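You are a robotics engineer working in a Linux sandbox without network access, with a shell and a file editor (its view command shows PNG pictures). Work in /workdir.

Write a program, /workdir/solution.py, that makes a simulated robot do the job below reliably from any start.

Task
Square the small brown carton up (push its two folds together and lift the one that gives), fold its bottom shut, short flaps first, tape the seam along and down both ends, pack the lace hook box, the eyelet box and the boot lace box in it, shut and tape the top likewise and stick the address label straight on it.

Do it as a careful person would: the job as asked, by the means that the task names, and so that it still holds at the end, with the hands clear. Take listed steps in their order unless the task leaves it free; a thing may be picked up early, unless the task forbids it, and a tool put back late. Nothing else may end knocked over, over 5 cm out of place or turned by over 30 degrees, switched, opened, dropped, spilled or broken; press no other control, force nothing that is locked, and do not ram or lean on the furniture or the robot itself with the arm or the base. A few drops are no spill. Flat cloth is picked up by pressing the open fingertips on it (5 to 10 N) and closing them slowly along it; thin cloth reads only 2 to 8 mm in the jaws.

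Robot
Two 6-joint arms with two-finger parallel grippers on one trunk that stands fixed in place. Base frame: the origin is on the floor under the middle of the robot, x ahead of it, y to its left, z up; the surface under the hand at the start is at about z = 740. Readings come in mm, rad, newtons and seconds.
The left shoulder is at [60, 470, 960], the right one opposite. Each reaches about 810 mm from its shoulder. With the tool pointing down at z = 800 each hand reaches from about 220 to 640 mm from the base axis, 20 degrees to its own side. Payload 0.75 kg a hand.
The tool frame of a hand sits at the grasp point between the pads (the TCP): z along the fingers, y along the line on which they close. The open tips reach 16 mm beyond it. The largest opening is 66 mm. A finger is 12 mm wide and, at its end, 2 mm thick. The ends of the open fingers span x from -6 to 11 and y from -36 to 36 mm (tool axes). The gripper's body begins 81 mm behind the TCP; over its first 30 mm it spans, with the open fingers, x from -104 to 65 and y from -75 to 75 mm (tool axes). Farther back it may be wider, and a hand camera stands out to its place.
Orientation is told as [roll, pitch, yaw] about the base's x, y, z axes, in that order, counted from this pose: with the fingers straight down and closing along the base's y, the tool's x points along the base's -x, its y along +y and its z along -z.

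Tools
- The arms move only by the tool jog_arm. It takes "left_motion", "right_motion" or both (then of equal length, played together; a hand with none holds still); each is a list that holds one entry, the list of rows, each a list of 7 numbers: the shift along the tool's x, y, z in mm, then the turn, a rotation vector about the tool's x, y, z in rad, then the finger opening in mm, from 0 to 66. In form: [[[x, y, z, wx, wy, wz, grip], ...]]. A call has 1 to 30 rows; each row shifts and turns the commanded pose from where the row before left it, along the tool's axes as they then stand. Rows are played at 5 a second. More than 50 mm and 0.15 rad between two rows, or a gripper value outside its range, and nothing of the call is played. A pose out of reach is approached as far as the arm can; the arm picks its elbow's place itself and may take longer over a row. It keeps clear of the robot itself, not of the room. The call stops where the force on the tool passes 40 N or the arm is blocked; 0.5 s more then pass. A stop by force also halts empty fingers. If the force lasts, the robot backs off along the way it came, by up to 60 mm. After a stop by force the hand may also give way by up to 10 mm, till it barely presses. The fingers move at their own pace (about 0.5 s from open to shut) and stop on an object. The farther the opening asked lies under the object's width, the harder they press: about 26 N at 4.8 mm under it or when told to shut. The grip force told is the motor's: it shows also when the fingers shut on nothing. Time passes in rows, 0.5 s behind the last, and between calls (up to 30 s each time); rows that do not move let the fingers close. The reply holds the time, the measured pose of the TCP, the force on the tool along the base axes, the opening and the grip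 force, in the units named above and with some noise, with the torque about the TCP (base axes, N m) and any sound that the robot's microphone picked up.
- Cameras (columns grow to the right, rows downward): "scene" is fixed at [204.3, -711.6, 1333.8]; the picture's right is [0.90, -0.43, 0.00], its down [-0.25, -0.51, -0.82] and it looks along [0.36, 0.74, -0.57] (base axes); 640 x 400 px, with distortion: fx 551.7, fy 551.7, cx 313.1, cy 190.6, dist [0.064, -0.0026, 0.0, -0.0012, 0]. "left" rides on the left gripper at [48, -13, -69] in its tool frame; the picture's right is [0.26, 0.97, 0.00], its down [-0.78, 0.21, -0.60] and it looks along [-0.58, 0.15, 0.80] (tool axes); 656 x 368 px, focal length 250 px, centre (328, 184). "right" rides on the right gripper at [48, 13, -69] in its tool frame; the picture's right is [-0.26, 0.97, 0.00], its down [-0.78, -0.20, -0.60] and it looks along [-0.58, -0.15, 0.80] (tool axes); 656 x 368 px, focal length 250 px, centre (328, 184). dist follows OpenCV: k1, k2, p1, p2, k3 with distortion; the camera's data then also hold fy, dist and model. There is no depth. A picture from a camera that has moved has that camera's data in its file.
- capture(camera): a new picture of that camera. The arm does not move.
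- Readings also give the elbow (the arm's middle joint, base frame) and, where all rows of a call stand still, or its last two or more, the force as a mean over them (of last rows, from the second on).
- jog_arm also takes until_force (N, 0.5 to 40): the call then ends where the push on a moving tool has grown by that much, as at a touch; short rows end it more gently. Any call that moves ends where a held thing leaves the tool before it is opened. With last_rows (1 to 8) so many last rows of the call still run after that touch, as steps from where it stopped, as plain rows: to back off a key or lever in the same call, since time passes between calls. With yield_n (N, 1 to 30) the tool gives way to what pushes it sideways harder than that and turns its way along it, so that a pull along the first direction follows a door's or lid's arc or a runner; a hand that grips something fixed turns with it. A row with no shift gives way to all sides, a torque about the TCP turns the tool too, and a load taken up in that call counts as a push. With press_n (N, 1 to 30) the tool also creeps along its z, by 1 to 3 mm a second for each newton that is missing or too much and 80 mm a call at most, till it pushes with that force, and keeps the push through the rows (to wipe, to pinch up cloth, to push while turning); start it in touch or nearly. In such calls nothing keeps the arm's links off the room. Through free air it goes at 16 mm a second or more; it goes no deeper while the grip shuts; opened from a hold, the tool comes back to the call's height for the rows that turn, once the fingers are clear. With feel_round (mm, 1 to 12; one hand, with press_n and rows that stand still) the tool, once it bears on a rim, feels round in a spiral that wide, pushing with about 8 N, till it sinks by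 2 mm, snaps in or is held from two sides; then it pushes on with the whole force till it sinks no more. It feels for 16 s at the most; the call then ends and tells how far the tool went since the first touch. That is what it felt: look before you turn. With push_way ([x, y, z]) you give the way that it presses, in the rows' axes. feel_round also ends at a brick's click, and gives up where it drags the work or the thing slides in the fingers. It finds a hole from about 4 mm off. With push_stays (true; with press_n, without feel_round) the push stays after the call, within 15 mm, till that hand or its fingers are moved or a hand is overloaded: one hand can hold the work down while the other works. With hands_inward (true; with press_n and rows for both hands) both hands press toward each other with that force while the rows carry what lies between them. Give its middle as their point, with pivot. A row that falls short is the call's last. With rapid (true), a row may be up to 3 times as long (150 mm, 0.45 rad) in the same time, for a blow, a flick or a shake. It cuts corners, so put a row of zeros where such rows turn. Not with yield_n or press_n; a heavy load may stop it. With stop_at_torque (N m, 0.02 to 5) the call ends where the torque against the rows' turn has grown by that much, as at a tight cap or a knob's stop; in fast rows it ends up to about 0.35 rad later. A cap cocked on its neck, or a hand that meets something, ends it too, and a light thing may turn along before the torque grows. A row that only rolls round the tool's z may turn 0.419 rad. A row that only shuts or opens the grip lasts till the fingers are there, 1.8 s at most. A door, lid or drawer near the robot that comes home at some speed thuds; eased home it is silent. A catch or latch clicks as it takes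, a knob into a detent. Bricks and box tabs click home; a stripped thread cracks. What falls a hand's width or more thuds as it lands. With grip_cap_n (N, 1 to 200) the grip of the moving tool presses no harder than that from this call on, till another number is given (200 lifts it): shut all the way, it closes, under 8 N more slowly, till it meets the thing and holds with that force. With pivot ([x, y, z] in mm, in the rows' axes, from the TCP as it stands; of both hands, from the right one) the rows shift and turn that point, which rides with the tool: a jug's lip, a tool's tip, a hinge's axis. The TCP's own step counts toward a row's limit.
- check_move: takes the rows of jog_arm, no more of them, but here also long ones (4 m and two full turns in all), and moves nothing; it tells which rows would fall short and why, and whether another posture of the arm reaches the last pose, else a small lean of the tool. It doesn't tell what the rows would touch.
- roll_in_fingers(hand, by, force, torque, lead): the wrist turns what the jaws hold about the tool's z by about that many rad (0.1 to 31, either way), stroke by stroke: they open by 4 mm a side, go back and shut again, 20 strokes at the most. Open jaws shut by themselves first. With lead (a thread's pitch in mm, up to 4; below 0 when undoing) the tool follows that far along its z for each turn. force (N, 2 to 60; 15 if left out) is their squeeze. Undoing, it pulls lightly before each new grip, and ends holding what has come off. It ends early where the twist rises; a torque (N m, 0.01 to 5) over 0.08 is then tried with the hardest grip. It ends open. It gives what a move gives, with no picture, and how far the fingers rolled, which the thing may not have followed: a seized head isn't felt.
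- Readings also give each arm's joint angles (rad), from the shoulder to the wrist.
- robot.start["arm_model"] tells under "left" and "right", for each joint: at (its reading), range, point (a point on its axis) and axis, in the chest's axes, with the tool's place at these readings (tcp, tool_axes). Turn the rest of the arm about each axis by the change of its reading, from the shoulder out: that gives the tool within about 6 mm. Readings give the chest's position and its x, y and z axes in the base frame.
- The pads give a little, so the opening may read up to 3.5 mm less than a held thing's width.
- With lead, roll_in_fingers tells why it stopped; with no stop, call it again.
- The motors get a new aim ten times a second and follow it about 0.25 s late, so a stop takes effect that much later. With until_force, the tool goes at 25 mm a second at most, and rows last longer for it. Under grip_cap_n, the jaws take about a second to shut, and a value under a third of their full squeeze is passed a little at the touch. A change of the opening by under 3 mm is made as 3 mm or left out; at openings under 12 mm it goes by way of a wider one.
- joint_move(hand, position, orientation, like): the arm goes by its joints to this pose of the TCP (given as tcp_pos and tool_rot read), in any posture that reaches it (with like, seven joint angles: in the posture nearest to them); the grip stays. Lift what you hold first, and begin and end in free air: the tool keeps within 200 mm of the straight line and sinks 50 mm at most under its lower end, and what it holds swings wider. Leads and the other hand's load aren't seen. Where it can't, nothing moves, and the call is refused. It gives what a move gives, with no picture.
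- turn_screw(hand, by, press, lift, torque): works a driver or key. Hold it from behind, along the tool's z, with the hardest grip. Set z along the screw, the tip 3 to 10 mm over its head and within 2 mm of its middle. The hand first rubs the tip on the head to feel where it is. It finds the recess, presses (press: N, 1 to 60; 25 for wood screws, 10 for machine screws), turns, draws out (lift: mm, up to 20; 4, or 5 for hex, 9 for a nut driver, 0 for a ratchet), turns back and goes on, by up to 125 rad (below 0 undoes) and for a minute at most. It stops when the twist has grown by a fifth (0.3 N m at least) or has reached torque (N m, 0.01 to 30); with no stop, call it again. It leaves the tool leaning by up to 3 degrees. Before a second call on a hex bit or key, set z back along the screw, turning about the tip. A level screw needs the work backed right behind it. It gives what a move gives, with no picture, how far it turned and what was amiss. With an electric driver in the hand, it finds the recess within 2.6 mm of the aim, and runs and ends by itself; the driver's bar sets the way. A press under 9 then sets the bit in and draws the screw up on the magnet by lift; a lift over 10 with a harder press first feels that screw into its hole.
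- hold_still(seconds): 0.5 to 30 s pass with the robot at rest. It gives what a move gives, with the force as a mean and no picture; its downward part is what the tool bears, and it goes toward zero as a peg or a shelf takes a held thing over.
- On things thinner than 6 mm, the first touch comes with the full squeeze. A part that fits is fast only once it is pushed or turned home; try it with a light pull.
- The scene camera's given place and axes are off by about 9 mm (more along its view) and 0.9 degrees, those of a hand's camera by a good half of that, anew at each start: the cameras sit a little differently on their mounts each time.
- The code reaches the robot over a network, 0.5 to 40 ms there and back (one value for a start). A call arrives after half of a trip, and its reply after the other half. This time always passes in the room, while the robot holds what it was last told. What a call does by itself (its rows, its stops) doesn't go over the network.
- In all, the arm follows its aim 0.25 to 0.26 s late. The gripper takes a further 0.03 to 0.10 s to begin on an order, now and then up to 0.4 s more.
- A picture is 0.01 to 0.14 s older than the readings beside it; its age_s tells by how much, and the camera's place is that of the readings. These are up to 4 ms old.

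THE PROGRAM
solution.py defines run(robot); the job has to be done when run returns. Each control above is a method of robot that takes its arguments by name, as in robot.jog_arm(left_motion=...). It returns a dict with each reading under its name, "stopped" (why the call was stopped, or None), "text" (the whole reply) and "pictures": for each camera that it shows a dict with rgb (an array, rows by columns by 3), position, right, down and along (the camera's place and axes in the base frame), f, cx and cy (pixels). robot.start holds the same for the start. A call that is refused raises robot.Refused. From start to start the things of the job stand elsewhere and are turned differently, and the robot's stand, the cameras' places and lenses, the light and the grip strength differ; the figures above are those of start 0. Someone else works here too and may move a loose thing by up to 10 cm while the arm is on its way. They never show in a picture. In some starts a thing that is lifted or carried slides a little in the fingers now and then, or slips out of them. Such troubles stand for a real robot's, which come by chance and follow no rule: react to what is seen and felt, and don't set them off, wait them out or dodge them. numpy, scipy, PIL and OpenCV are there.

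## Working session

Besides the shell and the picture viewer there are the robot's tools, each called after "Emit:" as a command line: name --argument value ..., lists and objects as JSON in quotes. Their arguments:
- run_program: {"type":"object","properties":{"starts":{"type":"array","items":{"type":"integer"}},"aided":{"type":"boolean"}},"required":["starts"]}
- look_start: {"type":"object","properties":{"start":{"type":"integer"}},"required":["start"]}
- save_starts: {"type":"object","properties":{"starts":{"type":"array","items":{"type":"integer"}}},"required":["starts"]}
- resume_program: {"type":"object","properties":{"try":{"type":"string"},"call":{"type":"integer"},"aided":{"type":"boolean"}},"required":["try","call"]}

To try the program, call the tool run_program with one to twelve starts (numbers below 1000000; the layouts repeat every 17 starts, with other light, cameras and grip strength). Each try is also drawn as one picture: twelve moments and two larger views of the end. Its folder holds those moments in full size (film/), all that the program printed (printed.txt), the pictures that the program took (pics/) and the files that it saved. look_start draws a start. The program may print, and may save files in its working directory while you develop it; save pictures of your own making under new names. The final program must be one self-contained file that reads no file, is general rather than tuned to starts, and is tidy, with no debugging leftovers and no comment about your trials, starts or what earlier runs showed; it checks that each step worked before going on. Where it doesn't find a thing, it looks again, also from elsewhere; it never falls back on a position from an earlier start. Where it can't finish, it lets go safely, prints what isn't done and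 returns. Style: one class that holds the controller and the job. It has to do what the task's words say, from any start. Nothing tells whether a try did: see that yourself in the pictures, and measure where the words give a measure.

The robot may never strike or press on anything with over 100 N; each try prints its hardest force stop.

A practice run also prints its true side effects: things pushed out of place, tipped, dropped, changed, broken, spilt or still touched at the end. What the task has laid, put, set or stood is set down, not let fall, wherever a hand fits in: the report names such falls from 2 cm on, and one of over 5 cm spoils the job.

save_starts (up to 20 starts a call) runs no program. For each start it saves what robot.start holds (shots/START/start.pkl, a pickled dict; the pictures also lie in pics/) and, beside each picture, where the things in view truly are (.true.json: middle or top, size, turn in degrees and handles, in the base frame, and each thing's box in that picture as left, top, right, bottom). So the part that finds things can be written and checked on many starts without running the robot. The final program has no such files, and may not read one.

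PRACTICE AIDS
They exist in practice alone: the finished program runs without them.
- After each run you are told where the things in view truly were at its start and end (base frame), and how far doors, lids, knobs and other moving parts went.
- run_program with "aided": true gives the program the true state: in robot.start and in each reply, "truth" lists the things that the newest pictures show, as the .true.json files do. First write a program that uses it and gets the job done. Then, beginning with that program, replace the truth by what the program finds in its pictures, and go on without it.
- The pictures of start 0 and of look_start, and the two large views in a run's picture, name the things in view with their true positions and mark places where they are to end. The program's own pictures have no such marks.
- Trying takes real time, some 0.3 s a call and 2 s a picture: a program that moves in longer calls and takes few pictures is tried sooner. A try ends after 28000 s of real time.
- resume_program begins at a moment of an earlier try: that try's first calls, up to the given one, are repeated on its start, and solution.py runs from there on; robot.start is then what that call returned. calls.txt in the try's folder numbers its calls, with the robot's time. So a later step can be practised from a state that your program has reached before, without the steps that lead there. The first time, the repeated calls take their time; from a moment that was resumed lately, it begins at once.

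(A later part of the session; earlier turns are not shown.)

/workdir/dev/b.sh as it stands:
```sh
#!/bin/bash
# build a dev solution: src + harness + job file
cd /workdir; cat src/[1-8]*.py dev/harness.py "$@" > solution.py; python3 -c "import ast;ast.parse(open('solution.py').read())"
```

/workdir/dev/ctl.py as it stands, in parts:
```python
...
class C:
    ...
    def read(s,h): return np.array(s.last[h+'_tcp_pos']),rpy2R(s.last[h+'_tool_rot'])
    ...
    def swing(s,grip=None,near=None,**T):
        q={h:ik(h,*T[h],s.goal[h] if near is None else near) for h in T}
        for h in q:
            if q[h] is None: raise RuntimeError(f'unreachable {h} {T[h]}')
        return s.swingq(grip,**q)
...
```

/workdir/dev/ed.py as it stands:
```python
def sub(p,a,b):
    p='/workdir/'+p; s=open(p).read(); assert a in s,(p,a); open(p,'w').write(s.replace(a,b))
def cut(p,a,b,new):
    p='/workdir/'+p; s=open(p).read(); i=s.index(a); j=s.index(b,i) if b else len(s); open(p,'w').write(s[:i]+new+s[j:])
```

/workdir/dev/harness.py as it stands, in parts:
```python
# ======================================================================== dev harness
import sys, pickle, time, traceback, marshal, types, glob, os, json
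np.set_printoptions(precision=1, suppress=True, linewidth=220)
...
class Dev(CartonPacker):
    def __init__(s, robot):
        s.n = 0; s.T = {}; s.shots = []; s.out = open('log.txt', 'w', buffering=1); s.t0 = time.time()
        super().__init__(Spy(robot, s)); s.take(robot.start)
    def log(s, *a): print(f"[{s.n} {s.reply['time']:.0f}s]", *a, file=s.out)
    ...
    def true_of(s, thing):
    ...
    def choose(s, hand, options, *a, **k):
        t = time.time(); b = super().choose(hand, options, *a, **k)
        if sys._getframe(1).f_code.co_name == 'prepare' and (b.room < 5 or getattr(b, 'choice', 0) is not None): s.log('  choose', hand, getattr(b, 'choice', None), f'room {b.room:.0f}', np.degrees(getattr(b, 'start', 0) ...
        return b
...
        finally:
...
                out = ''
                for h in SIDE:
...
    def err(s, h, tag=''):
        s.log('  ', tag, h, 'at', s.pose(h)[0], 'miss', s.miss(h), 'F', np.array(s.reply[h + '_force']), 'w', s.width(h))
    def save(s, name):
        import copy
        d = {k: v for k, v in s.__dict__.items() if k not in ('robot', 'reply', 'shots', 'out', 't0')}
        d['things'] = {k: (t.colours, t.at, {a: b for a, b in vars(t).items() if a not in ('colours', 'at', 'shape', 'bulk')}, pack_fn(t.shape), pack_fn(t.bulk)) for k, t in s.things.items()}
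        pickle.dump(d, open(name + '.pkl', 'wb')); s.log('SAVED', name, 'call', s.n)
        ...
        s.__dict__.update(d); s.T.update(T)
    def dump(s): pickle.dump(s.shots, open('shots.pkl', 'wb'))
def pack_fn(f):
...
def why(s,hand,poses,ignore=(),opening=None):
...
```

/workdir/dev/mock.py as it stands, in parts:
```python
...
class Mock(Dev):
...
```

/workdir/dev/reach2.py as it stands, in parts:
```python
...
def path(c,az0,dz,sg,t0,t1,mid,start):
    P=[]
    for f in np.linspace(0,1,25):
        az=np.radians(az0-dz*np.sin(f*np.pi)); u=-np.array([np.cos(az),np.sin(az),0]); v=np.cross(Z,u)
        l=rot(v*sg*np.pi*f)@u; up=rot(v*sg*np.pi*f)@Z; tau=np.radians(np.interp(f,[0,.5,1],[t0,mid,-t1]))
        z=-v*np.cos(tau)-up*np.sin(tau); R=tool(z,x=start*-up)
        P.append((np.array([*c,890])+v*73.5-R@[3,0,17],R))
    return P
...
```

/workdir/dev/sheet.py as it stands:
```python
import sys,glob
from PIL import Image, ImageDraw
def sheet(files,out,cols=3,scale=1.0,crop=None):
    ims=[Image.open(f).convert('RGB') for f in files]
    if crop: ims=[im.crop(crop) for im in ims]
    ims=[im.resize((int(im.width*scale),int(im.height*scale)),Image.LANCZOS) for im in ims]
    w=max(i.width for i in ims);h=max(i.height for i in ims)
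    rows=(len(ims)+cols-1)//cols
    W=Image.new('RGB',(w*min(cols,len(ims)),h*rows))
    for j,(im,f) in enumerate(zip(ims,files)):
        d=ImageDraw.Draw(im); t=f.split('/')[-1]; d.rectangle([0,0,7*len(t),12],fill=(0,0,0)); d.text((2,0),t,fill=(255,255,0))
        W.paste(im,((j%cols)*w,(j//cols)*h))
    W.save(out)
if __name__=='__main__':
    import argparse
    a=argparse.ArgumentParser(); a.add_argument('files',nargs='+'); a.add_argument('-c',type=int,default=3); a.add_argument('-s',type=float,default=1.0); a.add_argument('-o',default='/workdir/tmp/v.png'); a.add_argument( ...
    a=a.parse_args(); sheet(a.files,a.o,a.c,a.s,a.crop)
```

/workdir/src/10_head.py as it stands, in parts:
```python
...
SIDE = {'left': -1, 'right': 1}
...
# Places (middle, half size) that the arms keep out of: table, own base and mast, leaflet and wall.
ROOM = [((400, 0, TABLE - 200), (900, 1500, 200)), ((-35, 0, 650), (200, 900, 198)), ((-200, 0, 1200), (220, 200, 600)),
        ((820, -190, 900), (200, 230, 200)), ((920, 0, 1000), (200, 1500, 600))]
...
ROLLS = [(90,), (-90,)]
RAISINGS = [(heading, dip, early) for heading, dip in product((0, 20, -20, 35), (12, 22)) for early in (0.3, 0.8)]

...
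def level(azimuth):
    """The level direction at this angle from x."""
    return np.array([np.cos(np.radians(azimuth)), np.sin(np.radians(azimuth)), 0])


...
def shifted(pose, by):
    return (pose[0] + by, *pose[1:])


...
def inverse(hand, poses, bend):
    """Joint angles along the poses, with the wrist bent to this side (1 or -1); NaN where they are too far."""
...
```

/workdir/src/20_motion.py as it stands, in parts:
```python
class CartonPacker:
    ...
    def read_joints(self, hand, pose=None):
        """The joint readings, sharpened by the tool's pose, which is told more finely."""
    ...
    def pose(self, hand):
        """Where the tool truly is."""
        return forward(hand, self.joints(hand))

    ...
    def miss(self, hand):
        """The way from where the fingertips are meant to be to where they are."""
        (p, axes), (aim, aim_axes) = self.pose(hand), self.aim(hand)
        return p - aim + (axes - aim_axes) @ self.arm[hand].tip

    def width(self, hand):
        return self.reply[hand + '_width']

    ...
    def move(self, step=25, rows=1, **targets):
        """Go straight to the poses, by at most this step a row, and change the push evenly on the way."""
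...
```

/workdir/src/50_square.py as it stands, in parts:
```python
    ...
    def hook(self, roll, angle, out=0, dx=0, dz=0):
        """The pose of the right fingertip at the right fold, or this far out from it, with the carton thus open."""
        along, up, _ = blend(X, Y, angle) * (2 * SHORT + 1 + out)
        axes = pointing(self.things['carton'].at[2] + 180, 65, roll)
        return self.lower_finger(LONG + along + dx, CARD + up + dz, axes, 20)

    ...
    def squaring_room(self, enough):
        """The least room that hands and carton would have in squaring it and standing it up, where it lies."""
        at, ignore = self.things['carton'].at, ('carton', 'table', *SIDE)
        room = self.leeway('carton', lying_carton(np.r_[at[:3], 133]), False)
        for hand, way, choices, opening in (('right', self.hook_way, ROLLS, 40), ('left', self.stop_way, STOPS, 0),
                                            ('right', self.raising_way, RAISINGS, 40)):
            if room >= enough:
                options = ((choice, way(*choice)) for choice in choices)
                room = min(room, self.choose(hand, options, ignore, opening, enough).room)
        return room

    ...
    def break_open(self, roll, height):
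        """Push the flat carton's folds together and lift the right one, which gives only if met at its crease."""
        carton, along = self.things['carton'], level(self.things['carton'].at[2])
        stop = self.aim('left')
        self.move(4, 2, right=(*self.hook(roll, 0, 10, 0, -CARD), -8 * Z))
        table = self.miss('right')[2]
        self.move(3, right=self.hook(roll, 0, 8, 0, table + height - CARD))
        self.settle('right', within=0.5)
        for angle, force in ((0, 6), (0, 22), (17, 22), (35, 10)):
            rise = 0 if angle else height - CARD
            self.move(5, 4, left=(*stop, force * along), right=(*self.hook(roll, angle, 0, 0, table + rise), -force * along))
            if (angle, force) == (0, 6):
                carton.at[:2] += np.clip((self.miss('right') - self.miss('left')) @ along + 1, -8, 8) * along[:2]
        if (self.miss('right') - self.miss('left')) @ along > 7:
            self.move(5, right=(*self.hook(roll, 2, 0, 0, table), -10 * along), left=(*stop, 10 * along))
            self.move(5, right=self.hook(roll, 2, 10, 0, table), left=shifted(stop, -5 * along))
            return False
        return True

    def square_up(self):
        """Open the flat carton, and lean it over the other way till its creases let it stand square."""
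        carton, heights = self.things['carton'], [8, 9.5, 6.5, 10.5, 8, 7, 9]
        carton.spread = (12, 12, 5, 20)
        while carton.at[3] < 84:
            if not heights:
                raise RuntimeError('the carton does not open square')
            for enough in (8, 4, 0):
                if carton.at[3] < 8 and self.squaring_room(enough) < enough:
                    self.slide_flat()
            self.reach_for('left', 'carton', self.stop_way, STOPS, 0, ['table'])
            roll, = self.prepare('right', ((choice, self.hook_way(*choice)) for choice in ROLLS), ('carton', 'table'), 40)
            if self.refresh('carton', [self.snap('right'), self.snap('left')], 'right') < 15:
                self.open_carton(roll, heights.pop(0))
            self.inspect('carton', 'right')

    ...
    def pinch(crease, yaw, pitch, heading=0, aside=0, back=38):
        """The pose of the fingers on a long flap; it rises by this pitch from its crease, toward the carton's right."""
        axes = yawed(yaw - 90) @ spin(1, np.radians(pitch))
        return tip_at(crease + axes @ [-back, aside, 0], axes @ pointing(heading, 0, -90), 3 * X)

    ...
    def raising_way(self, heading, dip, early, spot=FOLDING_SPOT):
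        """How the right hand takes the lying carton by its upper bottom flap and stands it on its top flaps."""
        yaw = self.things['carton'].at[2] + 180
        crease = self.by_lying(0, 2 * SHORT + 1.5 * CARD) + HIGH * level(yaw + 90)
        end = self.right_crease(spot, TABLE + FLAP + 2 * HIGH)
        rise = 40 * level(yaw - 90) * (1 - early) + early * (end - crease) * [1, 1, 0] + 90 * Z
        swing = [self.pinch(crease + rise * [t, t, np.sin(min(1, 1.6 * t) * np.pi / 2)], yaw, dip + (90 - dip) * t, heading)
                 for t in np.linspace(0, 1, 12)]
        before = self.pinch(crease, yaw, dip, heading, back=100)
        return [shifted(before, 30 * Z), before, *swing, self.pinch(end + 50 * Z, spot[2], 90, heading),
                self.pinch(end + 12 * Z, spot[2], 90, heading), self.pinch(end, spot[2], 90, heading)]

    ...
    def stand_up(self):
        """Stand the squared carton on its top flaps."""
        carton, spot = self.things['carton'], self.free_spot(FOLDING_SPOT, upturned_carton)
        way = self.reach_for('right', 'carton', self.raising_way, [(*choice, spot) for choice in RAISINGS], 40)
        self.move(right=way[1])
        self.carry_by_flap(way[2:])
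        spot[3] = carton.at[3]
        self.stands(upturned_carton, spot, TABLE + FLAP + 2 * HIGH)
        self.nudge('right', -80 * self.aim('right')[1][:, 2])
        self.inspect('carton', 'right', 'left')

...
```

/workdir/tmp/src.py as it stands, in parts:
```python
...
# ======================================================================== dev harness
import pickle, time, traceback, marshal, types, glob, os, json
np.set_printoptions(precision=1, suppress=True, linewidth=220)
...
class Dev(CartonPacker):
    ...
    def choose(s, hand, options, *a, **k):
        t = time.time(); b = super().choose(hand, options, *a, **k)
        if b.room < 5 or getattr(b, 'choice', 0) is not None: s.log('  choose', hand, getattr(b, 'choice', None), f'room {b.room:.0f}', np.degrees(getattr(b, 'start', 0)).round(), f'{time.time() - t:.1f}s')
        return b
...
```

```bash
cd /workdir; python3 - <<'E'
import sys; sys.path.insert(0,'dev')
from ed import *
sub('dev/harness.py',"    def err(s, h, tag=''):","""    def follow(s, paths, pushes=None):
        try: super().follow(paths, pushes)
        finally:
            f = sys._getframe(1)
            while f.f_code.co_name in ('play', 'move', 'nudge', 'follow', 'roll', 'fold_both', 'dab'): f = f.f_back
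            if f.f_code.co_name not in ('sweep', 'withdraw'):
                out = ''
                for h in SIDE:
                    a = s.arm[h]
                    if h in paths or a.push.any():
                        p, R = s.pose(h); out += f" {h[0].upper()} tip{(p + R @ a.tip).round(1)} m{s.miss(h)} F{np.array(s.reply[h + '_force']).round()}" + (f" w{s.width(h)}" if abs(s.width(h) - a.grip) > 1 else '')
                c = s.things.get('carton'); tr = s.true_of(c) if c else ''
                s.log(f'   .{f.f_code.co_name}:{f.f_lineno}', out.replace('[ ', '[').replace('  ', ' ').replace('. ', ' ').replace('.]', ']'), tr if tr != getattr(s, 'tr', '') else ''); s.tr = tr
    def err(s, h, tag=''):""")
sub('dev/harness.py',"import pickle, time,","import sys, pickle, time,")
sub('dev/harness.py',"if b.room < 5 or getattr(b, 'choice', 0) is not None: s.log","if sys._getframe(1).f_code.co_name == 'prepare' and (b.room < 5 or getattr(b, 'choice', 0) is not None): s.log")
E
echo square > tmp/stop; dev/b.sh dev/j3.py
```

```text
(no output)
```

Emit:
resume_program --try "065_start5" --call 93 --aided true

```text
start 5: the program ran to its end; ended at 347 s after 65 calls; force stops 0; side effects: none; picture: runs/066_start5/film.png
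truly, at the start (base frame, mm): small brown carton middle [405.0, -157.0, 742.0], turned -93.0 degrees; lace hook box middle [316.0, 203.0, 766.0], turned -86.0 degrees; small brown carton inside top [361.0, -155.0, 813.0], turned -93.0 degrees; eyelet box middle [321.0, 117.0, 765.0], turned -86.0 degrees; boot lace box middle [327.0, 33.0, 764.0], turned -86.0 degrees; address label middle [461.0, 171.0, 815.0], turned -101.0 degrees; small brown carton back wall middle [398.0, -297.0, 751.0], turned to 178.0 degrees (shut 90.0, open 0.0); small brown carton left wall middle [407.0, -127.0, 748.0], turned to 2.0 degrees (shut 90.0, open 0.0); small brown carton left bottom flap middle [325.0, -122.0, 748.0], turned to 0.0 degrees (shut 90.0, open 0.0); small brown carton front bottom flap middle [319.0, -152.0, 742.0], turned to 0.0 degrees (shut 90.0, open 0.0); small brown carton back bottom flap middle [312.0, -292.0, 751.0], turned to 0.0 degrees (shut 90.0, open 0.0); small brown carton right wall middle [396.0, -327.0, 744.0], turned to 2.0 degrees (shut 90.0, open 0.0); small brown carton right bottom flap middle [314.0, -322.0, 744.0], turned to -0.0 degrees (shut 90.0, open 0.0); small brown carton left top flap middle [489.0, -131.0, 748.0], turned to 0.0 degrees (shut 90.0, open 0.0); small brown carton front top flap middle [492.0, -162.0, 742.0], turned to 0.0 degrees (shut 90.0, open 0.0); small brown carton back top flap middle [484.0, -301.0, 751.0], turned to 0.0 degrees (shut 90.0, open 0.0)
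truly, at the end (base frame, mm): small brown carton middle [409.0, -151.0, 742.0], turned -93.0 degrees; lace hook box middle [316.0, 203.0, 766.0], turned -86.0 degrees; eyelet box middle [321.0, 117.0, 765.0], turned -86.0 degrees; boot lace box middle [327.0, 33.0, 764.0], turned -86.0 degrees; address label middle [461.0, 171.0, 815.0], turned -101.0 degrees; red tape gun middle [472.0, -548.0, 769.0], turned -10.0 degrees; edge fence middle [493.0, 552.0, 769.0], turned -180.0 degrees; small brown carton right wall middle [404.0, -251.0, 814.0], turned to 91.7 degrees (shut 90.0, open 0.0); small brown carton right bottom flap middle [322.0, -247.0, 814.0], turned to 0.0 degrees (shut 90.0, open 0.0); small brown carton right top flap middle [486.0, -255.0, 814.0], turned to 0.0 degrees (shut 90.0, open 0.0); striker plate middle [493.0, 614.0, 765.0], turned -180.0 degrees; small brown carton back wall middle [410.0, -147.0, 885.0], turned to 88.3 degrees (shut 90.0, open 0.0); small brown carton back bottom flap middle [323.0, -143.0, 885.0], turned to 0.0 degrees (shut 90.0, open 0.0); small brown carton back top flap middle [496.0, -152.0, 885.0], turned to 0.0 degrees (shut 90.0, open 0.0); plate board middle [493.0, 618.0, 750.0], turned -90.0 degrees
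truly, parts that move: small brown carton back wall turns from 90 (shut) to 0 (open) degrees: 178 at the start, 45.3 to 178 on the way, 88.3 at the end; small brown carton left wall turns from 90 (shut) to 0 (open) degrees: 2 at the start, 2 to 134.7 on the way, 91.7 at the end; small brown carton left bottom flap turns from 90 (shut) to 0 (open) degrees: 0 at the start, 0 to 0 on the way, -0 at the end; small brown carton front bottom flap turns from 90 (shut) to 0 (open) degrees: 0 at the start, 0 to 0 on the way, 0 at the end; small brown carton back bottom flap turns from 90 (shut) to 0 (open) degrees: 0 at the start, 0 to 0 on the way, 0 at the end; small brown carton right wall turns from 90 (shut) to 0 (open) degrees: 2 at the start, 2 to 134.7 on the way, 91.7 at the end; small brown carton right bottom flap turns from 90 (shut) to 0 (open) degrees: -0 at the start, -0 to -0 on the way, 0 at the end; small brown carton left top flap turns from 90 (shut) to 0 (open) degrees: 0 at the start, 0 to 0 on the way, -0 at the end
```

```bash
cd /workdir; cut -c1-200 runs/066_start5/log.txt | head -90
```

```text
[93 226s] LOADED /workdir/tmp/ck/226.2_4235_-5340_survey.pkl
[93 226s] ===== square
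[93 226s]   choose left (0, 54, -90) room 15 [45. 41. 77. 39. 44. 18.] 0.0s
[95 229s]   measure carton [0] from [ 401.  -153.9  -93.3    2. ] to [ 401.2 -153.1  -92.7    1.6] sup 0.98 sh 1.00 TRUE [ 405. -157.  742.] -93.0 tilt 0 W 2.0 {}
[95 229s]   choose right (90,) room 48 [ -2.  10. 124.  33.  51. -22.] 0.0s
[98 231s]   measure carton [1, 2] from [ 401.2 -153.1  -92.7    1.6] to [ 401.  -154.9  -92.5    1.4] sup 0.82 sh 0.99 TRUE [ 405. -157.  742.] -93.0 tilt 0 W 2.0 {}
[99 233s]    .open_carton:1059  L tip[403.9 -43.7 751.7] m[-2 -0.7 -1.8] F[-10 12  4] R tip[389.3 -388.9 762.2] m[-1.4 -0.4 -1.6] F[2 -2 5] TRUE [ 405. -157.  742.] -93.0 tilt 0 W 2.0 {}
[100 233s]    .settle:442  L tip[406.4 -43.8 752.6] m[0.5 -0.7 -0.9] F[-13 12  4] R tip[389.4 -387.8 762 ] m[-1.2 0.7 -1.8] F[7 -2 -5] 
[101 234s]    .settle:442  R tip[390.7 -388  764.1] m[0 0.6 0.3] F[9 -0 -6] 
[102 235s]    .settle:442  L tip[403.6 -40.7 746.8] m[-2.2 2.3 -6.7] F[14 -13 -8] 
[103 236s]    .open_carton:1061  L tip[405.6 -40.9 739 ] m[-0.2 4.1 -2.4] F[-12 15 11] 
[104 237s]    .open_carton:1062  L tip[407.5 -50 739.2] m[2.1 3 1.1] F[-12 14  5] 
[105 239s]    .break_open:1025  R tip[389 -388.8 748.1] m[-1.7 -1.2 -0.3] F[-0 -5 17] 
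[106 240s]    .break_open:1027  R tip[388.3 -386.4 756.7] m[-2.5 -0.8 0.6] F[2 0 -8] 
[107 240s]    .settle:442  R tip[393.5 -386  758.4] m[2.7 -0.4 2.3] F[-7 0 3] 
[108 241s]    .settle:442  R tip[393.8 -385.1 757.3] m[3 0.4 1.1] F[3 -0 3] 
[109 242s]    .settle:442  R tip[388.8 -385.6 753.8] m[-2 -0.1 -2.3] F[0 -0 3] 
[110 243s]    .break_open:1031  L tip[404.2 -54.9 740.2] m[-1.3 -1.8 2.2] F[-8 12 4] R tip[388.5 -375.8 753.7] m[-2.7 1.8 -2.4] F[2 -3 4] 
[111 244s]    .break_open:1031  L tip[406.1 -55.5 742.2] m[0.7 -2.5 4.1] F[-12 25  4] R tip[389.4 -374.3 754.1] m[-1.9 0.7 -2 ] F[-4 -17  5] w41.9 
[112 247s]    .break_open:1031  L tip[408.5 -53.9 742 ] m[3.1 -0.9 4 ] F[-11 27  3] R tip[393.8 -369.7 794.8] m[2.3 -0.8 1.9] F[-3 -18 -7] w42.1 TRUE [ 408. -155.  754.] -93.0 tilt 7 W 2.0 {}
[113 249s]    .break_open:1031  L tip[411.8 -51.3 741.5] m[6.4 1.7 3.4] F[4 10 5] R tip[396.8 -359.6 833.4] m[ 4.4 -10.1  0.9] F[-3 -20 -4] w42.2 TRUE [ 411. -151.  765.] -93.0 tilt 14 W 2.1 {}
[114 253s]    .break_open:1035  L tip[410.2 -53.3 741.4] m[4.8 -0.3 3.4] F[3 5 3] R tip[388.3 -372.7 754.2] m[-2.9 2.3 -2.3] F[2 -5 4] TRUE [ 408. -155.  742.] -94.0 tilt 0 W 2.0 {}
[115 254s]    .break_open:1036  L tip[405.5 -46 739.3] m[-0.2 2  1.2] F[12 -14 -8] R tip[386.8 -384.2 753.6] m[-4  0.7 -3.3] F[3 2 -1] TRUE [ 407. -155.  742.] -94.0 tilt 0 W 2.0 {}
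[122 266s]   measure carton [3, 4] from [ 401.1 -152.3  -92.5    1.4] to [ 402.9 -153.   -93.3    1.5] sup 0.93 sh 0.99 TRUE [ 407. -155.  742.] -94.0 tilt 0 W 2.0 {}
[122 266s]   choose left (0, 54, -90) room 17 [45. 41. 76. 39. 44. 17.] 0.0s
[124 270s]   measure carton [5] from [ 402.9 -153.   -93.3    1.5] to [ 403.9 -151.4  -93.4    1.6] sup 0.96 sh 1.00 TRUE [ 407. -155.  742.] -94.0 tilt 0 W 2.0 {}
[124 270s]   choose right (90,) room 50 [ -2.  10. 124.  33.  51. -21.] 0.0s
[127 273s]   measure carton [6, 7] from [ 403.9 -151.4  -93.4    1.6] to [ 403.1 -153.1  -93.1    1.4] sup 0.88 sh 0.99 TRUE [ 407. -155.  742.] -94.0 tilt 0 W 2.0 {}
[128 274s]    .open_carton:1059  L tip[408.2 -40.4 753.7] m[-0.8 0.9 0.3] F[-11 13  6] R tip[389 -386.8 764.3] m[-1.6 -0.2 0.6] F[3 -1 5] 
[129 275s]    .settle:442  R tip[390.4 -385.6 762 ] m[-0.1 1 -1.8] F[-7 -1 4] 
[130 276s]    .settle:442  R tip[390.7 -386.8 761.8] m[0.2 -0.2 -2 ] F[9 0 -6] 
[131 276s]    .settle:442  R tip[391.6 -386.8 765.8] m[1 -0.2 2.1] F[8 -0 -8] 
[132 278s]    .open_carton:1061  L tip[407.1 -40.9 739.1] m[-1.8 2.4 -2.4] F[-13 17 13] 
[133 279s]    .open_carton:1062  L tip[410.2 -49.1 739.3] m[1.7 2.2 1.3] F[-12 17  9] 
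[134 280s]    .break_open:1025  R tip[386.3 -386.9 748.1] m[-4.3 -1.2 -0.4] F[-7 -1 14] 
[135 282s]    .break_open:1027  R tip[386.7 -383.2 758.8] m[-4  0.4 1.3] F[2 -2 -7] 
[136 282s]    .settle:442  R tip[393.3 -383.2 760.2] m[2.6 0.5 2.7] F[-8 1 4] 
[137 283s]    .settle:442  R tip[392.3 -384.3 757 ] m[1.5 -0.7 -0.6] F[-10  1  3] 
[138 284s]    .settle:442  R tip[390.6 -383.8 756.7] m[-0.1 -0.2 -0.9] F[7 -2 -5] 
[139 285s]    .break_open:1031  L tip[407.7 -54.9 740.7] m[-0.8 -3.6 2.7] F[-1 5 4] R tip[389.8 -375  757.1] m[-1.3 0.7 -0.4] F[-4 -5 -1] TRUE [ 407. -157.  742.] -93.0 tilt 0 W 2.0 {}
[140 286s]    .break_open:1031  L tip[409.7 -54.6 741.4] m[1.2 -3.3 3.4] F[-9 26 5] R tip[392.3 -373  757.8] m[1 -0.6 0.2] F[-2 -16 -3] w42.2 TRUE [ 407. -156.  742.] -93.0 tilt 0 W 2.0 {}
[141 289s]    .break_open:1031  L tip[410.3 -54.4 741.5] m[1.8 -3.1 3.5] F[-8 24 4] R tip[395.3 -366.4 796.2] m[3.7 -0.1 3.4] F[-3 -17 -5] w42.0 TRUE [ 408. -156.  742.] -92.0 tilt 0 W 18.1 {}
[142 291s]    .break_open:1031  L tip[411 -53.6 740.9] m[2.5 -2.4 2.8] F[-2 8 2] R tip[396.2 -346  835.9] m[3.5 0.9 3.4] F[-2 -8 -5] TRUE [ 409. -156.  742.] -93.0 tilt 0 W 36.6 {}
[143 292s]    .open_carton:1064  L tip[411.4 -51.5 739.3] m[2.9 -0.3 1.2] F[2 -0 5] R tip[397.2 -344.8 834.2] m[4.1 -5.9 1.4] F[-4 -8 -0] TRUE [ 410. -154.  742.] -92.0 tilt 0 W 36.1 {}
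[144 295s]    .open_carton:1065  R tip[400.7 -246.7 890.9] m[2.5 -2.5 -0.7] F[-10 -6 -1] TRUE [ 409. -156.  743.] -93.0 tilt 1 W 85.2 {}
[145 296s]    .open_carton:1066  R tip[401.8 -245.7 890.2] m[3.6 -0.5 4.6] F[4 -2 14] TRUE [ 410. -156.  743.] -92.0 tilt 1 W 85.9 {}
[146 297s]    .open_carton:1068  L tip[407.1 -46.6 747.9] m[-1.7 0.1 -4.4] F[13 -14 -8] TRUE [ 410. -156.  742.] -93.0 tilt 0 W 85.5 {}
[148 302s]    .open_carton:1070  R tip[405.7 -132.5 853.6] m[1.5 -0.4 -0.4] F[-8 -8 2] TRUE [ 410. -151.  742.] -93.0 tilt 0 W 134.0 {}
[150 335s]    .open_carton:1072  R tip[396.2 -269.8 896.4] m[-0.6 1 -0.1] F[11 4 -3] TRUE [ 409. -151.  742.] -93.0 tilt 0 W 91.7 {}
[151 336s]    .open_carton:1074  R tip[397.2 -271.5 935.8] m[0.5 -0.8 -0.7] F[-1 1 -7] 
[157 346s]   measure carton [8, 9] from [ 403.2 -149.8  -93.1   90. ] to [ 405.6 -147.4  -92.7   90.8] sup 0.79 sh 0.99 TRUE [ 409. -151.  742.] -93.0 tilt 0 W 91.7 {}
[158 347s] SAVED /workdir/tmp/ck/347.1_3741_-4762_square call 158
[158 347s] END real 84
```

```bash
cd /workdir; python3 - <<'E'
import sys; sys.path.insert(0,'dev')
from ed import *
sub('dev/harness.py',"            f = sys._getframe(1)\n            while","""            for h in paths:
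                a = s.arm[h]; s.trace.append(dict(h=h, n=s.n, who=sys._getframe(1).f_code.co_name, cmd=inverse(h, [a.command], np.sign(a.goal[4]))[0], q=s.read_joints(h), sense=a.sense, push=a.push, held=bool(a.loads), F=s.reply[h + '_force'], adrift=a.adrift, rows=len(paths[h]), last=np.diff(np.array(paths[h])[-3:], axis=0)))
            f = sys._getframe(1)
            while""")
sub('dev/harness.py',"s.shots = [];","s.shots = []; s.trace = [];")
sub('dev/harness.py',"('robot', 'reply', 'shots',","('robot', 'reply', 'trace', 'shots',")
sub('dev/harness.py',"def dump(s): pickle.dump(s.shots, open('shots.pkl', 'wb'))","def dump(s): pickle.dump(s.shots, open('shots.pkl', 'wb')); pickle.dump(s.trace, open('trace.pkl', 'wb'))")
sub('src/50_square.py',"""            self.move(5, 4, left=(*stop, force * along), right=(*self.hook(roll, angle, 0, 0, table + rise), -force * along))
            if (angle, force) == (0, 6):
                carton.at[:2] += np.clip((self.miss('right') - self.miss('left')) @ along + 1, -8, 8) * along[:2]
        if (self.miss('right') - self.miss('left')) @ along > 7:
            self.move(5, right=(*self.hook(roll, 2, 0, 0, table), -10 * along), left=(*stop, 10 * along))
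            self.move(5, right=self.hook(roll, 2, 10, 0, table), left=shifted(stop, -5 * along))
            return False
        return True
""","""            self.move(5, 4, left=(*stop, force * along - 6 * Z),
                      right=(*self.hook(roll, angle, 0, 0, table + rise), -force * along))
            spare = (self.miss('right') - self.miss('left')) @ along
            if (angle, force) == (0, 6):
                carton.at[:2] += np.clip(spare + 1, -8, 8) * along[:2]
            elif spare < -10:
                self.move(5, right=self.hook(roll, angle, 0, 0, 25), left=shifted(stop, 15 * Z))
                return False
        if spare > 7:
            self.move(5, right=(*self.hook(roll, 2, 0, 0, table), -10 * along), left=(*stop, 10 * along))
            self.move(5, right=self.hook(roll, 2, 10, 0, table), left=shifted(stop, -5 * along))
        return spare <= 7
""")
sub('src/50_square.py',"[8, 9.5, 6.5, 10.5, 8, 7, 9]","[9.5, 10.5, 8.5, 9.5, 11.5, 7.5, 9.5]")
E
echo none > tmp/stop; dev/b.sh dev/j3.py
```

```text
(no output)
```

Emit:
resume_program --try "066_start5" --call 158 --aided true

```text
start 5: the program ran to its end; ended at 357 s after 6 calls; force stops 0; side effects: none; picture: runs/067_start5/film.png
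truly, at the start (base frame, mm): small brown carton middle [405.0, -157.0, 742.0], turned -93.0 degrees; lace hook box middle [316.0, 203.0, 766.0], turned -86.0 degrees; small brown carton inside top [361.0, -155.0, 813.0], turned -93.0 degrees; eyelet box middle [321.0, 117.0, 765.0], turned -86.0 degrees; boot lace box middle [327.0, 33.0, 764.0], turned -86.0 degrees; address label middle [461.0, 171.0, 815.0], turned -101.0 degrees; small brown carton back wall middle [398.0, -297.0, 751.0], turned to 178.0 degrees (shut 90.0, open 0.0); small brown carton left wall middle [407.0, -127.0, 748.0], turned to 2.0 degrees (shut 90.0, open 0.0); small brown carton left bottom flap middle [325.0, -122.0, 748.0], turned to 0.0 degrees (shut 90.0, open 0.0); small brown carton front bottom flap middle [319.0, -152.0, 742.0], turned to 0.0 degrees (shut 90.0, open 0.0); small brown carton back bottom flap middle [312.0, -292.0, 751.0], turned to 0.0 degrees (shut 90.0, open 0.0); small brown carton right wall middle [396.0, -327.0, 744.0], turned to 2.0 degrees (shut 90.0, open 0.0); small brown carton right bottom flap middle [314.0, -322.0, 744.0], turned to -0.0 degrees (shut 90.0, open 0.0); small brown carton left top flap middle [489.0, -131.0, 748.0], turned to 0.0 degrees (shut 90.0, open 0.0); small brown carton front top flap middle [492.0, -162.0, 742.0], turned to 0.0 degrees (shut 90.0, open 0.0); small brown carton back top flap middle [484.0, -301.0, 751.0], turned to 0.0 degrees (shut 90.0, open 0.0)
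truly, at the end (base frame, mm): small brown carton middle [444.0, -151.0, 742.0], turned -94.0 degrees; lace hook box middle [316.0, 203.0, 766.0], turned -86.0 degrees; small brown carton inside top [400.0, -148.0, 813.0], turned -94.0 degrees; boot lace box middle [327.0, 33.0, 764.0], turned -86.0 degrees; address label middle [461.0, 171.0, 815.0], turned -101.0 degrees; small brown carton back bottom flap middle [358.0, -144.0, 885.0], turned to 1.1 degrees (shut 90.0, open 0.0); small brown carton back wall middle [444.0, -150.0, 885.0], turned to 89.6 degrees (shut 90.0, open 0.0); small brown carton right bottom flap middle [355.0, -247.0, 814.0], turned to 0.0 degrees (shut 90.0, open 0.0); small brown carton left bottom flap middle [369.0, -44.0, 814.0], turned to -0.0 degrees (shut 90.0, open 0.0); small brown carton front bottom flap middle [358.0, -146.0, 742.0], turned to 0.1 degrees (shut 90.0, open 0.0); small brown carton right wall middle [438.0, -252.0, 814.0], turned to 90.4 degrees (shut 90.0, open 0.0); small brown carton left wall middle [451.0, -49.0, 814.0], turned to 90.4 degrees (shut 90.0, open 0.0); small brown carton back top flap middle [531.0, -156.0, 885.0], turned to 0.0 degrees (shut 90.0, open 0.0); small brown carton right top flap middle [520.0, -258.0, 814.0], turned to 0.0 degrees (shut 90.0, open 0.0); small brown carton left top flap middle [533.0, -54.0, 814.0], turned to -0.0 degrees (shut 90.0, open 0.0); small brown carton front top flap middle [530.0, -157.0, 742.0], turned to 0.1 degrees (shut 90.0, open 0.0)
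truly, parts that move: small brown carton back wall turns from 90 (shut) to 0 (open) degrees: 178 at the start, 45.3 to 178 on the way, 89.6 at the end; small brown carton left wall turns from 90 (shut) to 0 (open) degrees: 2 at the start, 2 to 134.7 on the way, 90.4 at the end; small brown carton left bottom flap turns from 90 (shut) to 0 (open) degrees: 0 at the start, 0 to 0 on the way, -0 at the end; small brown carton front bottom flap turns from 90 (shut) to 0 (open) degrees: 0 at the start, 0 to 0.1 on the way, 0.1 at the end; small brown carton back bottom flap turns from 90 (shut) to 0 (open) degrees: 0 at the start, 0 to 12.8 on the way, 1.1 at the end; small brown carton right wall turns from 90 (shut) to 0 (open) degrees: 2 at the start, 2 to 134.7 on the way, 90.4 at the end; small brown carton right bottom flap turns from 90 (shut) to 0 (open) degrees: -0 at the start, -0 to -0 on the way, 0 at the end; small brown carton left top flap turns from 90 (shut) to 0 (open) degrees: 0 at the start, 0 to 0 on the way, -0 at the end
EXC  1119, in carry_by_flap
    raise RuntimeError('the fingers missed the flap')
RuntimeError: the fingers missed the flap
```

```bash
cd /workdir; cut -c1-220 runs/067_start5/log.txt | head -12; cat dev/st.py; python3 dev/sheet.py runs/067_start5/film/1[01]* runs/067_start5/film/0[89]* -c 2 -s 0.8
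```

```text
[158 347s] LOADED /workdir/tmp/ck/347.1_3741_-4762_square.pkl
[158 347s] ===== stand
[158 347s]   choose right (0, 22, 0.3, array([ 350., -185.,   92.,   90.,    0.,    0.,    0.,    0.])) room 19 [ 87.  13. 121. -74.  75.  42.] 0.0s
[160 352s]   measure carton [0] from [ 405.6 -147.4  -92.7   90.8] to [ 405.1 -150.1  -92.8   92.2] sup 0.89 sh 0.99 TRUE [ 409. -151.  742.] -93.0 tilt 0 W 91.7 {}
[161 353s]    .stand_up:1129  R tip[276.7 -142.8 916 ] m[-1.1 1 -0.3] F[-0 2 4] 
[162 354s]    .carry_by_flap:1116  R tip[333 -143.2 895.6] m[-2.2 3.4 2.5] F[-5 -7 7] TRUE [ 438. -151.  742.] -94.0 tilt 0 W 91.5 {'backB': 10}
[163 355s]    .settle:442  R tip[335.3 -145.3 893 ] m[0.1 1.4 -0.1] F[-5 -2 8] TRUE [ 440. -151.  742.] -94.0 tilt 0 W 90.7 {'backB': 13}
[164 357s]    .fingers:447  R tip[337.1 -147.2 890.8] m[1.9 -0.6 -2.4] F[-1 1 4] TRUE [ 444. -151.  742.] -94.0 tilt 0 W 90.4 {}
[164 357s] EXC Traceback (most recent call last):
  File "solution.py", line 1666, in run
    try: job(s)
         ~~~^^^
def standpath(f,c,az):
    u0,v0=f.u,f.v; u1=-np.array([np.cos(az),np.sin(az),0]); v1=np.cross(Z,u1); dy=np.arctan2(np.cross(u0,u1)[2],u0@u1)
    def hold(H,yaw,el,back=38):
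        u=rz(yaw)@u0; v=rz(yaw)@v0; z=v*np.cos(el)-Z*np.sin(el); R=tool(z,x=u); return H-z*back-R[:,0]*2.5,R
    H0=f.P(0,145,-50); e0=np.radians(12); e1=np.radians(90); H1=f.P(0,235,-10); H2=np.array([*c,740.])+v1*72+Z*171
    A=[hold(H0+(H1-H0)*np.array([t,t,np.sin(min(1,t*1.6)*np.pi/2)]),0,e0+(e1-e0)*t) for t in np.linspace(0,1,20)[1:]]
    return hold(H0,0,e0,100),hold(H0,0,e0),A,hold(H2+Z*30,dy,e1),hold(H2,dy,e1)
def standup(s,c,az):
    f=Flat(s); pre,at,A,B,E=standpath(f,c,np.radians(az))
    s.swing(right=(pre[0]+Z*110,tool(f.v-Z,x=f.u)),grip=dict(right=40)); s.move(right=pre); s.move(right=at); s.settle('right'); s.fingers(right=0)
    s.play({'right':A}); s.cap('scene'); s.angles(); s.move(right=B,step=15,turn=.08); s.settle('right'); s.move(right=E,step=8); s.err('right')
    s.fingers(right=40); s.move(right=(E[0]+Z*90,E[1])); s.cap('scene'); s.angles()
class Up:
    # upright box from the truth; u left->right wall, v front->back wall
    def __init__(b,s,flip=False):
        t=s.T['small brown carton']; a=np.radians(t['yaw']); b.u=np.array([np.cos(a),np.sin(a),0]); b.v=np.cross(Z,b.u)*(-1 if flip else 1)
        W=np.radians(s.T['left wall']['now']); b.w=b.u*np.cos(W)+b.v*np.sin(W)
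        b.c=np.array(t['centre'])+b.v*1.75+b.w*70+Z*50
    def P(b,uu,vv,z=0): return b.c+b.u*uu+b.w*vv+Z*z
def foldpath(H,n,xside,a0,a1,r=56):
    # H hinge point, n inward; the outer fingertip's pad corner rides on the flap's outer face
    P=[];G=[]
    for a in np.radians(np.linspace(a0,a1,int(abs(a1-a0)/6)+2)):
        R=tool(-Z,x=xside); W=np.interp(np.degrees(a),[0,25,45,70],[3,5,10,26])
        d=n*np.sin(a)+Z*np.cos(a); o=-n*np.cos(a)+Z*np.sin(a)
        P.append((H+d*r+o*3.5+n*W/2-R@[2.5,0,16],R)); G.append(W)
    return P,G
def pusher(H,n,a,r,el,gap=0,up=1):
    # open fingertips (line along the hinge) on the outer face of a flap turned by a; n inward; el tool's angle below level
    a=np.radians(a); el=np.radians(el); d=n*np.sin(a)+Z*np.cos(a); o=-n*np.cos(a)+Z*np.sin(a)
    R=tool(n*np.cos(el)-Z*np.sin(el),x=up*(n*np.sin(el)+Z*np.cos(el))); k=R[:,0]@o
    return H+d*r+o*(3.5+gap)-R@[-2 if k>0 else 8,0,17],R
def reyaw(s,c,az,flip=False):
    b=Up(s,flip); u1=-np.array([np.cos(np.radians(az)),np.sin(np.radians(az)),0]); v1=np.cross(Z,u1)*(-1 if flip else 1)
    R=tool(-Z,x=b.u); p=b.P(0,72,40)-R[:,0]*2.5; R1=tool(-Z,x=u1); p1=np.array([*c,b.c[2]+40])+v1*72-R1[:,0]*2.5
    s.swing(right=(p+Z*80,R),grip=dict(right=30)); s.move(right=(p,R)); s.settle('right'); s.fingers(right=0)
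    s.move(right=(p+Z*25,R),step=10); s.move(right=(p1+Z*25,R1),step=15,turn=.08); s.settle('right'); s.move(right=(p1,R1),step=8)
    s.fingers(right=30); s.move(right=(p1+Z*80,R1)); s.cap('scene'); s.angles()
def twotips(b,uu,vv,z,el,yaw):
    d=rz(np.radians(yaw))@b.v; el=np.radians(el); R=tool(d*np.cos(el)-Z*np.sin(el),x=-d*np.sin(el)-Z*np.cos(el))
    return b.P(uu,vv,z)-R@[8,0,17],R
```

View /workdir/tmp/v.png

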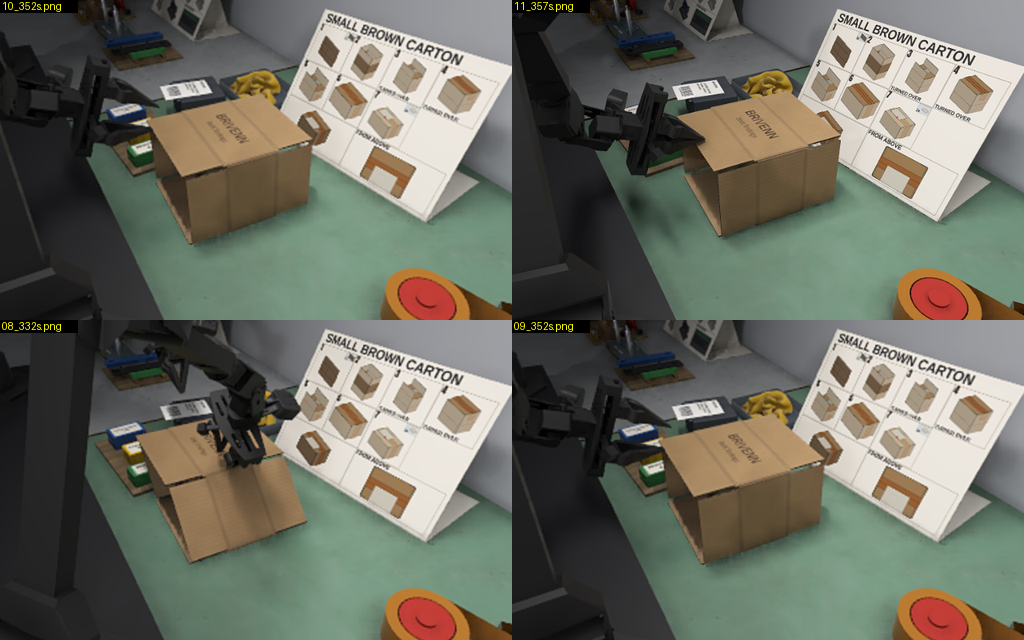

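```bash
cd /workdir; python3 - <<'E'
import sys; sys.path.insert(0,'dev')
from ed import *
sub('src/50_square.py',"""        before = self.pinch(crease, yaw, dip, heading, back=100)
""","""        before = shifted(self.pinch(crease, yaw, dip, heading, back=0), 100 * level(yaw + 90))
""")
sub('src/50_square.py',"for choice in RAISINGS], 40)","for choice in RAISINGS], 52)")
sub('src/50_square.py',"('right', self.raising_way, RAISINGS, 40)","('right', self.raising_way, RAISINGS, 52)")
E
dev/b.sh dev/j3.py
```

```text
(no output)
```

Emit:
resume_program --try "066_start5" --call 158 --aided true

```text
start 5: the program ran to its end; ended at 347 s after 0 calls; force stops 0; side effects: none; picture: runs/068_start5/film.png
truly, at the start (base frame, mm): small brown carton middle [405.0, -157.0, 742.0], turned -93.0 degrees; lace hook box middle [316.0, 203.0, 766.0], turned -86.0 degrees; small brown carton inside top [361.0, -155.0, 813.0], turned -93.0 degrees; eyelet box middle [321.0, 117.0, 765.0], turned -86.0 degrees; boot lace box middle [327.0, 33.0, 764.0], turned -86.0 degrees; address label middle [461.0, 171.0, 815.0], turned -101.0 degrees; small brown carton back wall middle [398.0, -297.0, 751.0], turned to 178.0 degrees (shut 90.0, open 0.0); small brown carton left wall middle [407.0, -127.0, 748.0], turned to 2.0 degrees (shut 90.0, open 0.0); small brown carton left bottom flap middle [325.0, -122.0, 748.0], turned to 0.0 degrees (shut 90.0, open 0.0); small brown carton front bottom flap middle [319.0, -152.0, 742.0], turned to 0.0 degrees (shut 90.0, open 0.0); small brown carton back bottom flap middle [312.0, -292.0, 751.0], turned to 0.0 degrees (shut 90.0, open 0.0); small brown carton right wall middle [396.0, -327.0, 744.0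], turned to 2.0 degrees (shut 90.0, open 0.0); small brown carton right bottom flap middle [314.0, -322.0, 744.0], turned to -0.0 degrees (shut 90.0, open 0.0); small brown carton left top flap middle [489.0, -131.0, 748.0], turned to 0.0 degrees (shut 90.0, open 0.0); small brown carton front top flap middle [492.0, -162.0, 742.0], turned to 0.0 degrees (shut 90.0, open 0.0); small brown carton back top flap middle [484.0, -301.0, 751.0], turned to 0.0 degrees (shut 90.0, open 0.0)
truly, at the end (base frame, mm): small brown carton middle [409.0, -151.0, 742.0], turned -93.0 degrees; lace hook box middle [316.0, 203.0, 766.0], turned -86.0 degrees; eyelet box middle [321.0, 117.0, 765.0], turned -86.0 degrees; boot lace box middle [327.0, 33.0, 764.0], turned -86.0 degrees; address label middle [461.0, 171.0, 815.0], turned -101.0 degrees; red tape gun middle [472.0, -548.0, 769.0], turned -10.0 degrees; edge fence middle [493.0, 552.0, 769.0], turned -180.0 degrees; small brown carton right wall middle [404.0, -251.0, 814.0], turned to 91.7 degrees (shut 90.0, open 0.0); small brown carton right bottom flap middle [322.0, -247.0, 814.0], turned to 0.0 degrees (shut 90.0, open 0.0); small brown carton right top flap middle [486.0, -255.0, 814.0], turned to 0.0 degrees (shut 90.0, open 0.0); striker plate middle [493.0, 614.0, 765.0], turned -180.0 degrees; small brown carton back wall middle [410.0, -147.0, 885.0], turned to 88.3 degrees (shut 90.0, open 0.0); small brown carton back bottom flap middle [323.0, -143.0, 885.0], turned to 0.0 degrees (shut 90.0, open 0.0); small brown carton back top flap middle [496.0, -152.0, 885.0], turned to 0.0 degrees (shut 90.0, open 0.0); plate board middle [493.0, 618.0, 750.0], turned -90.0 degrees
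truly, parts that move: small brown carton back wall turns from 90 (shut) to 0 (open) degrees: 178 at the start, 88.3 to 178 on the way, 88.3 at the end; small brown carton left wall turns from 90 (shut) to 0 (open) degrees: 2 at the start, 2 to 2 on the way, 2 at the end; small brown carton left bottom flap turns from 90 (shut) to 0 (open) degrees: 0 at the start, 0 to 0 on the way, 0 at the end; small brown carton front bottom flap turns from 90 (shut) to 0 (open) degrees: 0 at the start, 0 to 0 on the way, 0 at the end; small brown carton back bottom flap turns from 90 (shut) to 0 (open) degrees: 0 at the start, 0 to 0 on the way, 0 at the end; small brown carton right wall turns from 90 (shut) to 0 (open) degrees: 2 at the start, 2 to 91.7 on the way, 91.7 at the end; small brown carton right bottom flap turns from 90 (shut) to 0 (open) degrees: -0 at the start, -0 to -0 on the way, 0 at the end; small brown carton left top flap turns from 90 (shut) to 0 (open) degrees: 0 at the start, 0 to 0 on the way, 0 at the end
EXC epare
    raise RuntimeError(f'there is no room for the {hand} hand')
RuntimeError: there is no room for the right hand
```

```bash
cd /workdir; python3 - <<'E'
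import sys; sys.path.insert(0,'dev')
from ed import *
sub('src/50_square.py',"""        before = shifted(self.pinch(crease, yaw, dip, heading, back=0), 100 * level(yaw + 90))
""","""        before = shifted(swing[0], 62 * level(yaw + 90) - 3 * Z)
""")
sub('dev/harness.py',"""        t = time.time(); b = super().choose(hand, options, *a, **k)
""","""        t = time.time(); seen = []; b = super().choose(hand, ((seen.append(o) or o) for o in options), *a, **k)
        if sys._getframe(1).f_code.co_name == 'prepare' and b.room < 5: s.log('  WHY', [why(s, hand, p, *a[:2]) for c, p in seen[:8]])
""")
E
cat > dev/t9.py <<'E'
exec(open('/workdir/dev/mock.py').read())
s=Mock(5); s.things['carton'].at[:]=(405.6,-147.4,-92.7,90.8)
for c in RAISINGS:
    w=s.raising_way(*c); print(c, round(s.choose('right',[(0,w)],['carton'],52).room,0), why(s,'right',w,['carton'],52))
E
python3 dev/t9.py
```

```text
(0, 12, 0.3) -18.0 base#1/s24@2/33
(0, 12, 0.8) -18.0 base#1/s24@2/32
(0, 22, 0.3) 6.0 base#1/s24@2/22
(0, 22, 0.8) 6.0 base#1/s24@2/22
(20, 12, 0.3) -19.0 base#1/s24@2/33
(20, 12, 0.8) -19.0 base#1/s24@2/32
(20, 22, 0.3) 4.0 base#1/s24@2/22
(20, 22, 0.8) 4.0 base#1/s24@2/22
(-20, 12, 0.3) -17.0 base#1/s24@2/33
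(-20, 12, 0.8) -17.0 base#1/s24@2/32
(-20, 22, 0.3) 3.0 base#1/s24@2/22
(-20, 22, 0.8) 3.0 base#1/s24@2/22
(35, 12, 0.3) -14.0 base#1/s24@2/33
(35, 12, 0.8) -14.0 base#1/s24@2/32
(35, 22, 0.3) 1.0 base#1/s24@2/23
(35, 22, 0.8) 1.0 base#1/s24@2/22
```

```bash
cd /workdir; python3 - <<'E'
import sys; sys.path.insert(0,'dev')
from ed import *
sub('src/10_head.py',"((-35, 0, 650), (200, 900, 198))","((-40, 0, 650), (200, 900, 192))")
sub('src/10_head.py',"product((0, 20, -20, 35), (12, 22))","product((0, 20, -20, 35), (12, 20, 27))")
E
dev/b.sh dev/j3.py
```

```text
(no output)
```

Emit:
resume_program --try "066_start5" --call 158 --aided true

```text
start 5: the program ran to its end; ended at 606 s after 98 calls; force stops 0; side effects: none; picture: runs/069_start5/film.png
truly, at the start (base frame, mm): small brown carton middle [405.0, -157.0, 742.0], turned -93.0 degrees; lace hook box middle [316.0, 203.0, 766.0], turned -86.0 degrees; small brown carton inside top [361.0, -155.0, 813.0], turned -93.0 degrees; eyelet box middle [321.0, 117.0, 765.0], turned -86.0 degrees; boot lace box middle [327.0, 33.0, 764.0], turned -86.0 degrees; address label middle [461.0, 171.0, 815.0], turned -101.0 degrees; small brown carton back wall middle [398.0, -297.0, 751.0], turned to 178.0 degrees (shut 90.0, open 0.0); small brown carton left wall middle [407.0, -127.0, 748.0], turned to 2.0 degrees (shut 90.0, open 0.0); small brown carton left bottom flap middle [325.0, -122.0, 748.0], turned to 0.0 degrees (shut 90.0, open 0.0); small brown carton front bottom flap middle [319.0, -152.0, 742.0], turned to 0.0 degrees (shut 90.0, open 0.0); small brown carton back bottom flap middle [312.0, -292.0, 751.0], turned to 0.0 degrees (shut 90.0, open 0.0); small brown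 carton right wall middle [396.0, -327.0, 744.0], turned to 2.0 degrees (shut 90.0, open 0.0); small brown carton right bottom flap middle [314.0, -322.0, 744.0], turned to -0.0 degrees (shut 90.0, open 0.0); small brown carton left top flap middle [489.0, -131.0, 748.0], turned to 0.0 degrees (shut 90.0, open 0.0); small brown carton front top flap middle [492.0, -162.0, 742.0], turned to 0.0 degrees (shut 90.0, open 0.0); small brown carton back top flap middle [484.0, -301.0, 751.0], turned to 0.0 degrees (shut 90.0, open 0.0)
truly, at the end (base frame, mm): small brown carton middle [332.0, -119.0, 861.0], turned -149.0 degrees; lace hook box middle [316.0, 203.0, 766.0], turned -86.0 degrees; small brown carton inside top [368.0, -181.0, 906.0], turned -149.0 degrees; eyelet box middle [321.0, 117.0, 765.0], turned -86.0 degrees; boot lace box middle [327.0, 33.0, 764.0], turned -86.0 degrees; address label middle [461.0, 171.0, 815.0], turned -101.0 degrees; small brown carton back bottom flap middle [402.0, -239.0, 947.0], turned to 8.0 degrees (shut 90.0, open 0.0); small brown carton front bottom flap middle [334.0, -124.0, 947.0], turned to 8.0 degrees (shut 90.0, open 0.0); small brown carton back wall middle [404.0, -243.0, 861.0], turned to 90.2 degrees (shut 90.0, open 0.0); small brown carton right bottom flap middle [311.0, -215.0, 913.0], turned to 81.9 degrees (shut 90.0, open 0.0); small brown carton left bottom flap middle [425.0, -148.0, 914.0], turned to 80.7 degrees (shut 90.0, open 0.0); small brown carton right wall middle [280.0, -233.0, 861.0], turned to 89.8 degrees (shut 90.0, open 0.0); small brown carton left wall middle [456.0, -130.0, 861.0], turned to 89.8 degrees (shut 90.0, open 0.0); small brown carton front top flap middle [332.0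, -120.0, 775.0], turned to 0.6 degrees (shut 90.0, open 0.0); small brown carton back top flap middle [404.0, -243.0, 775.0], turned to 1.5 degrees (shut 90.0, open 0.0); small brown carton right top flap middle [280.0, -233.0, 779.0], turned to -0.0 degrees (shut 90.0, open 0.0)
truly, parts that move: small brown carton back wall turns from 90 (shut) to 0 (open) degrees: 178 at the start, 88.3 to 178 on the way, 90.2 at the end; small brown carton left wall turns from 90 (shut) to 0 (open) degrees: 2 at the start, 2 to 91.7 on the way, 89.8 at the end; small brown carton left bottom flap turns from 90 (shut) to 0 (open) degrees: 0 at the start, 0 to 134.7 on the way, 80.7 at the end; small brown carton front bottom flap turns from 90 (shut) to 0 (open) degrees: 0 at the start, -0.2 to 22.7 on the way, 8 at the end; small brown carton back bottom flap turns from 90 (shut) to 0 (open) degrees: 0 at the start, -19.2 to 22.5 on the way, 8 at the end; small brown carton right wall turns from 90 (shut) to 0 (open) degrees: 2 at the start, 2 to 91.7 on the way, 89.8 at the end; small brown carton right bottom flap turns from 90 (shut) to 0 (open) degrees: -0 at the start, -0 to 137.5 on the way, 81.9 at the end; small brown carton left top flap turns from 90 (shut) to 0 (open) degrees: 0 at the start, 0 to 0 on the way, -0 at the end
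EXC ong_flaps
    raise RuntimeError('a long flap catches on a short one')
RuntimeError: a long flap catches on a short one
```

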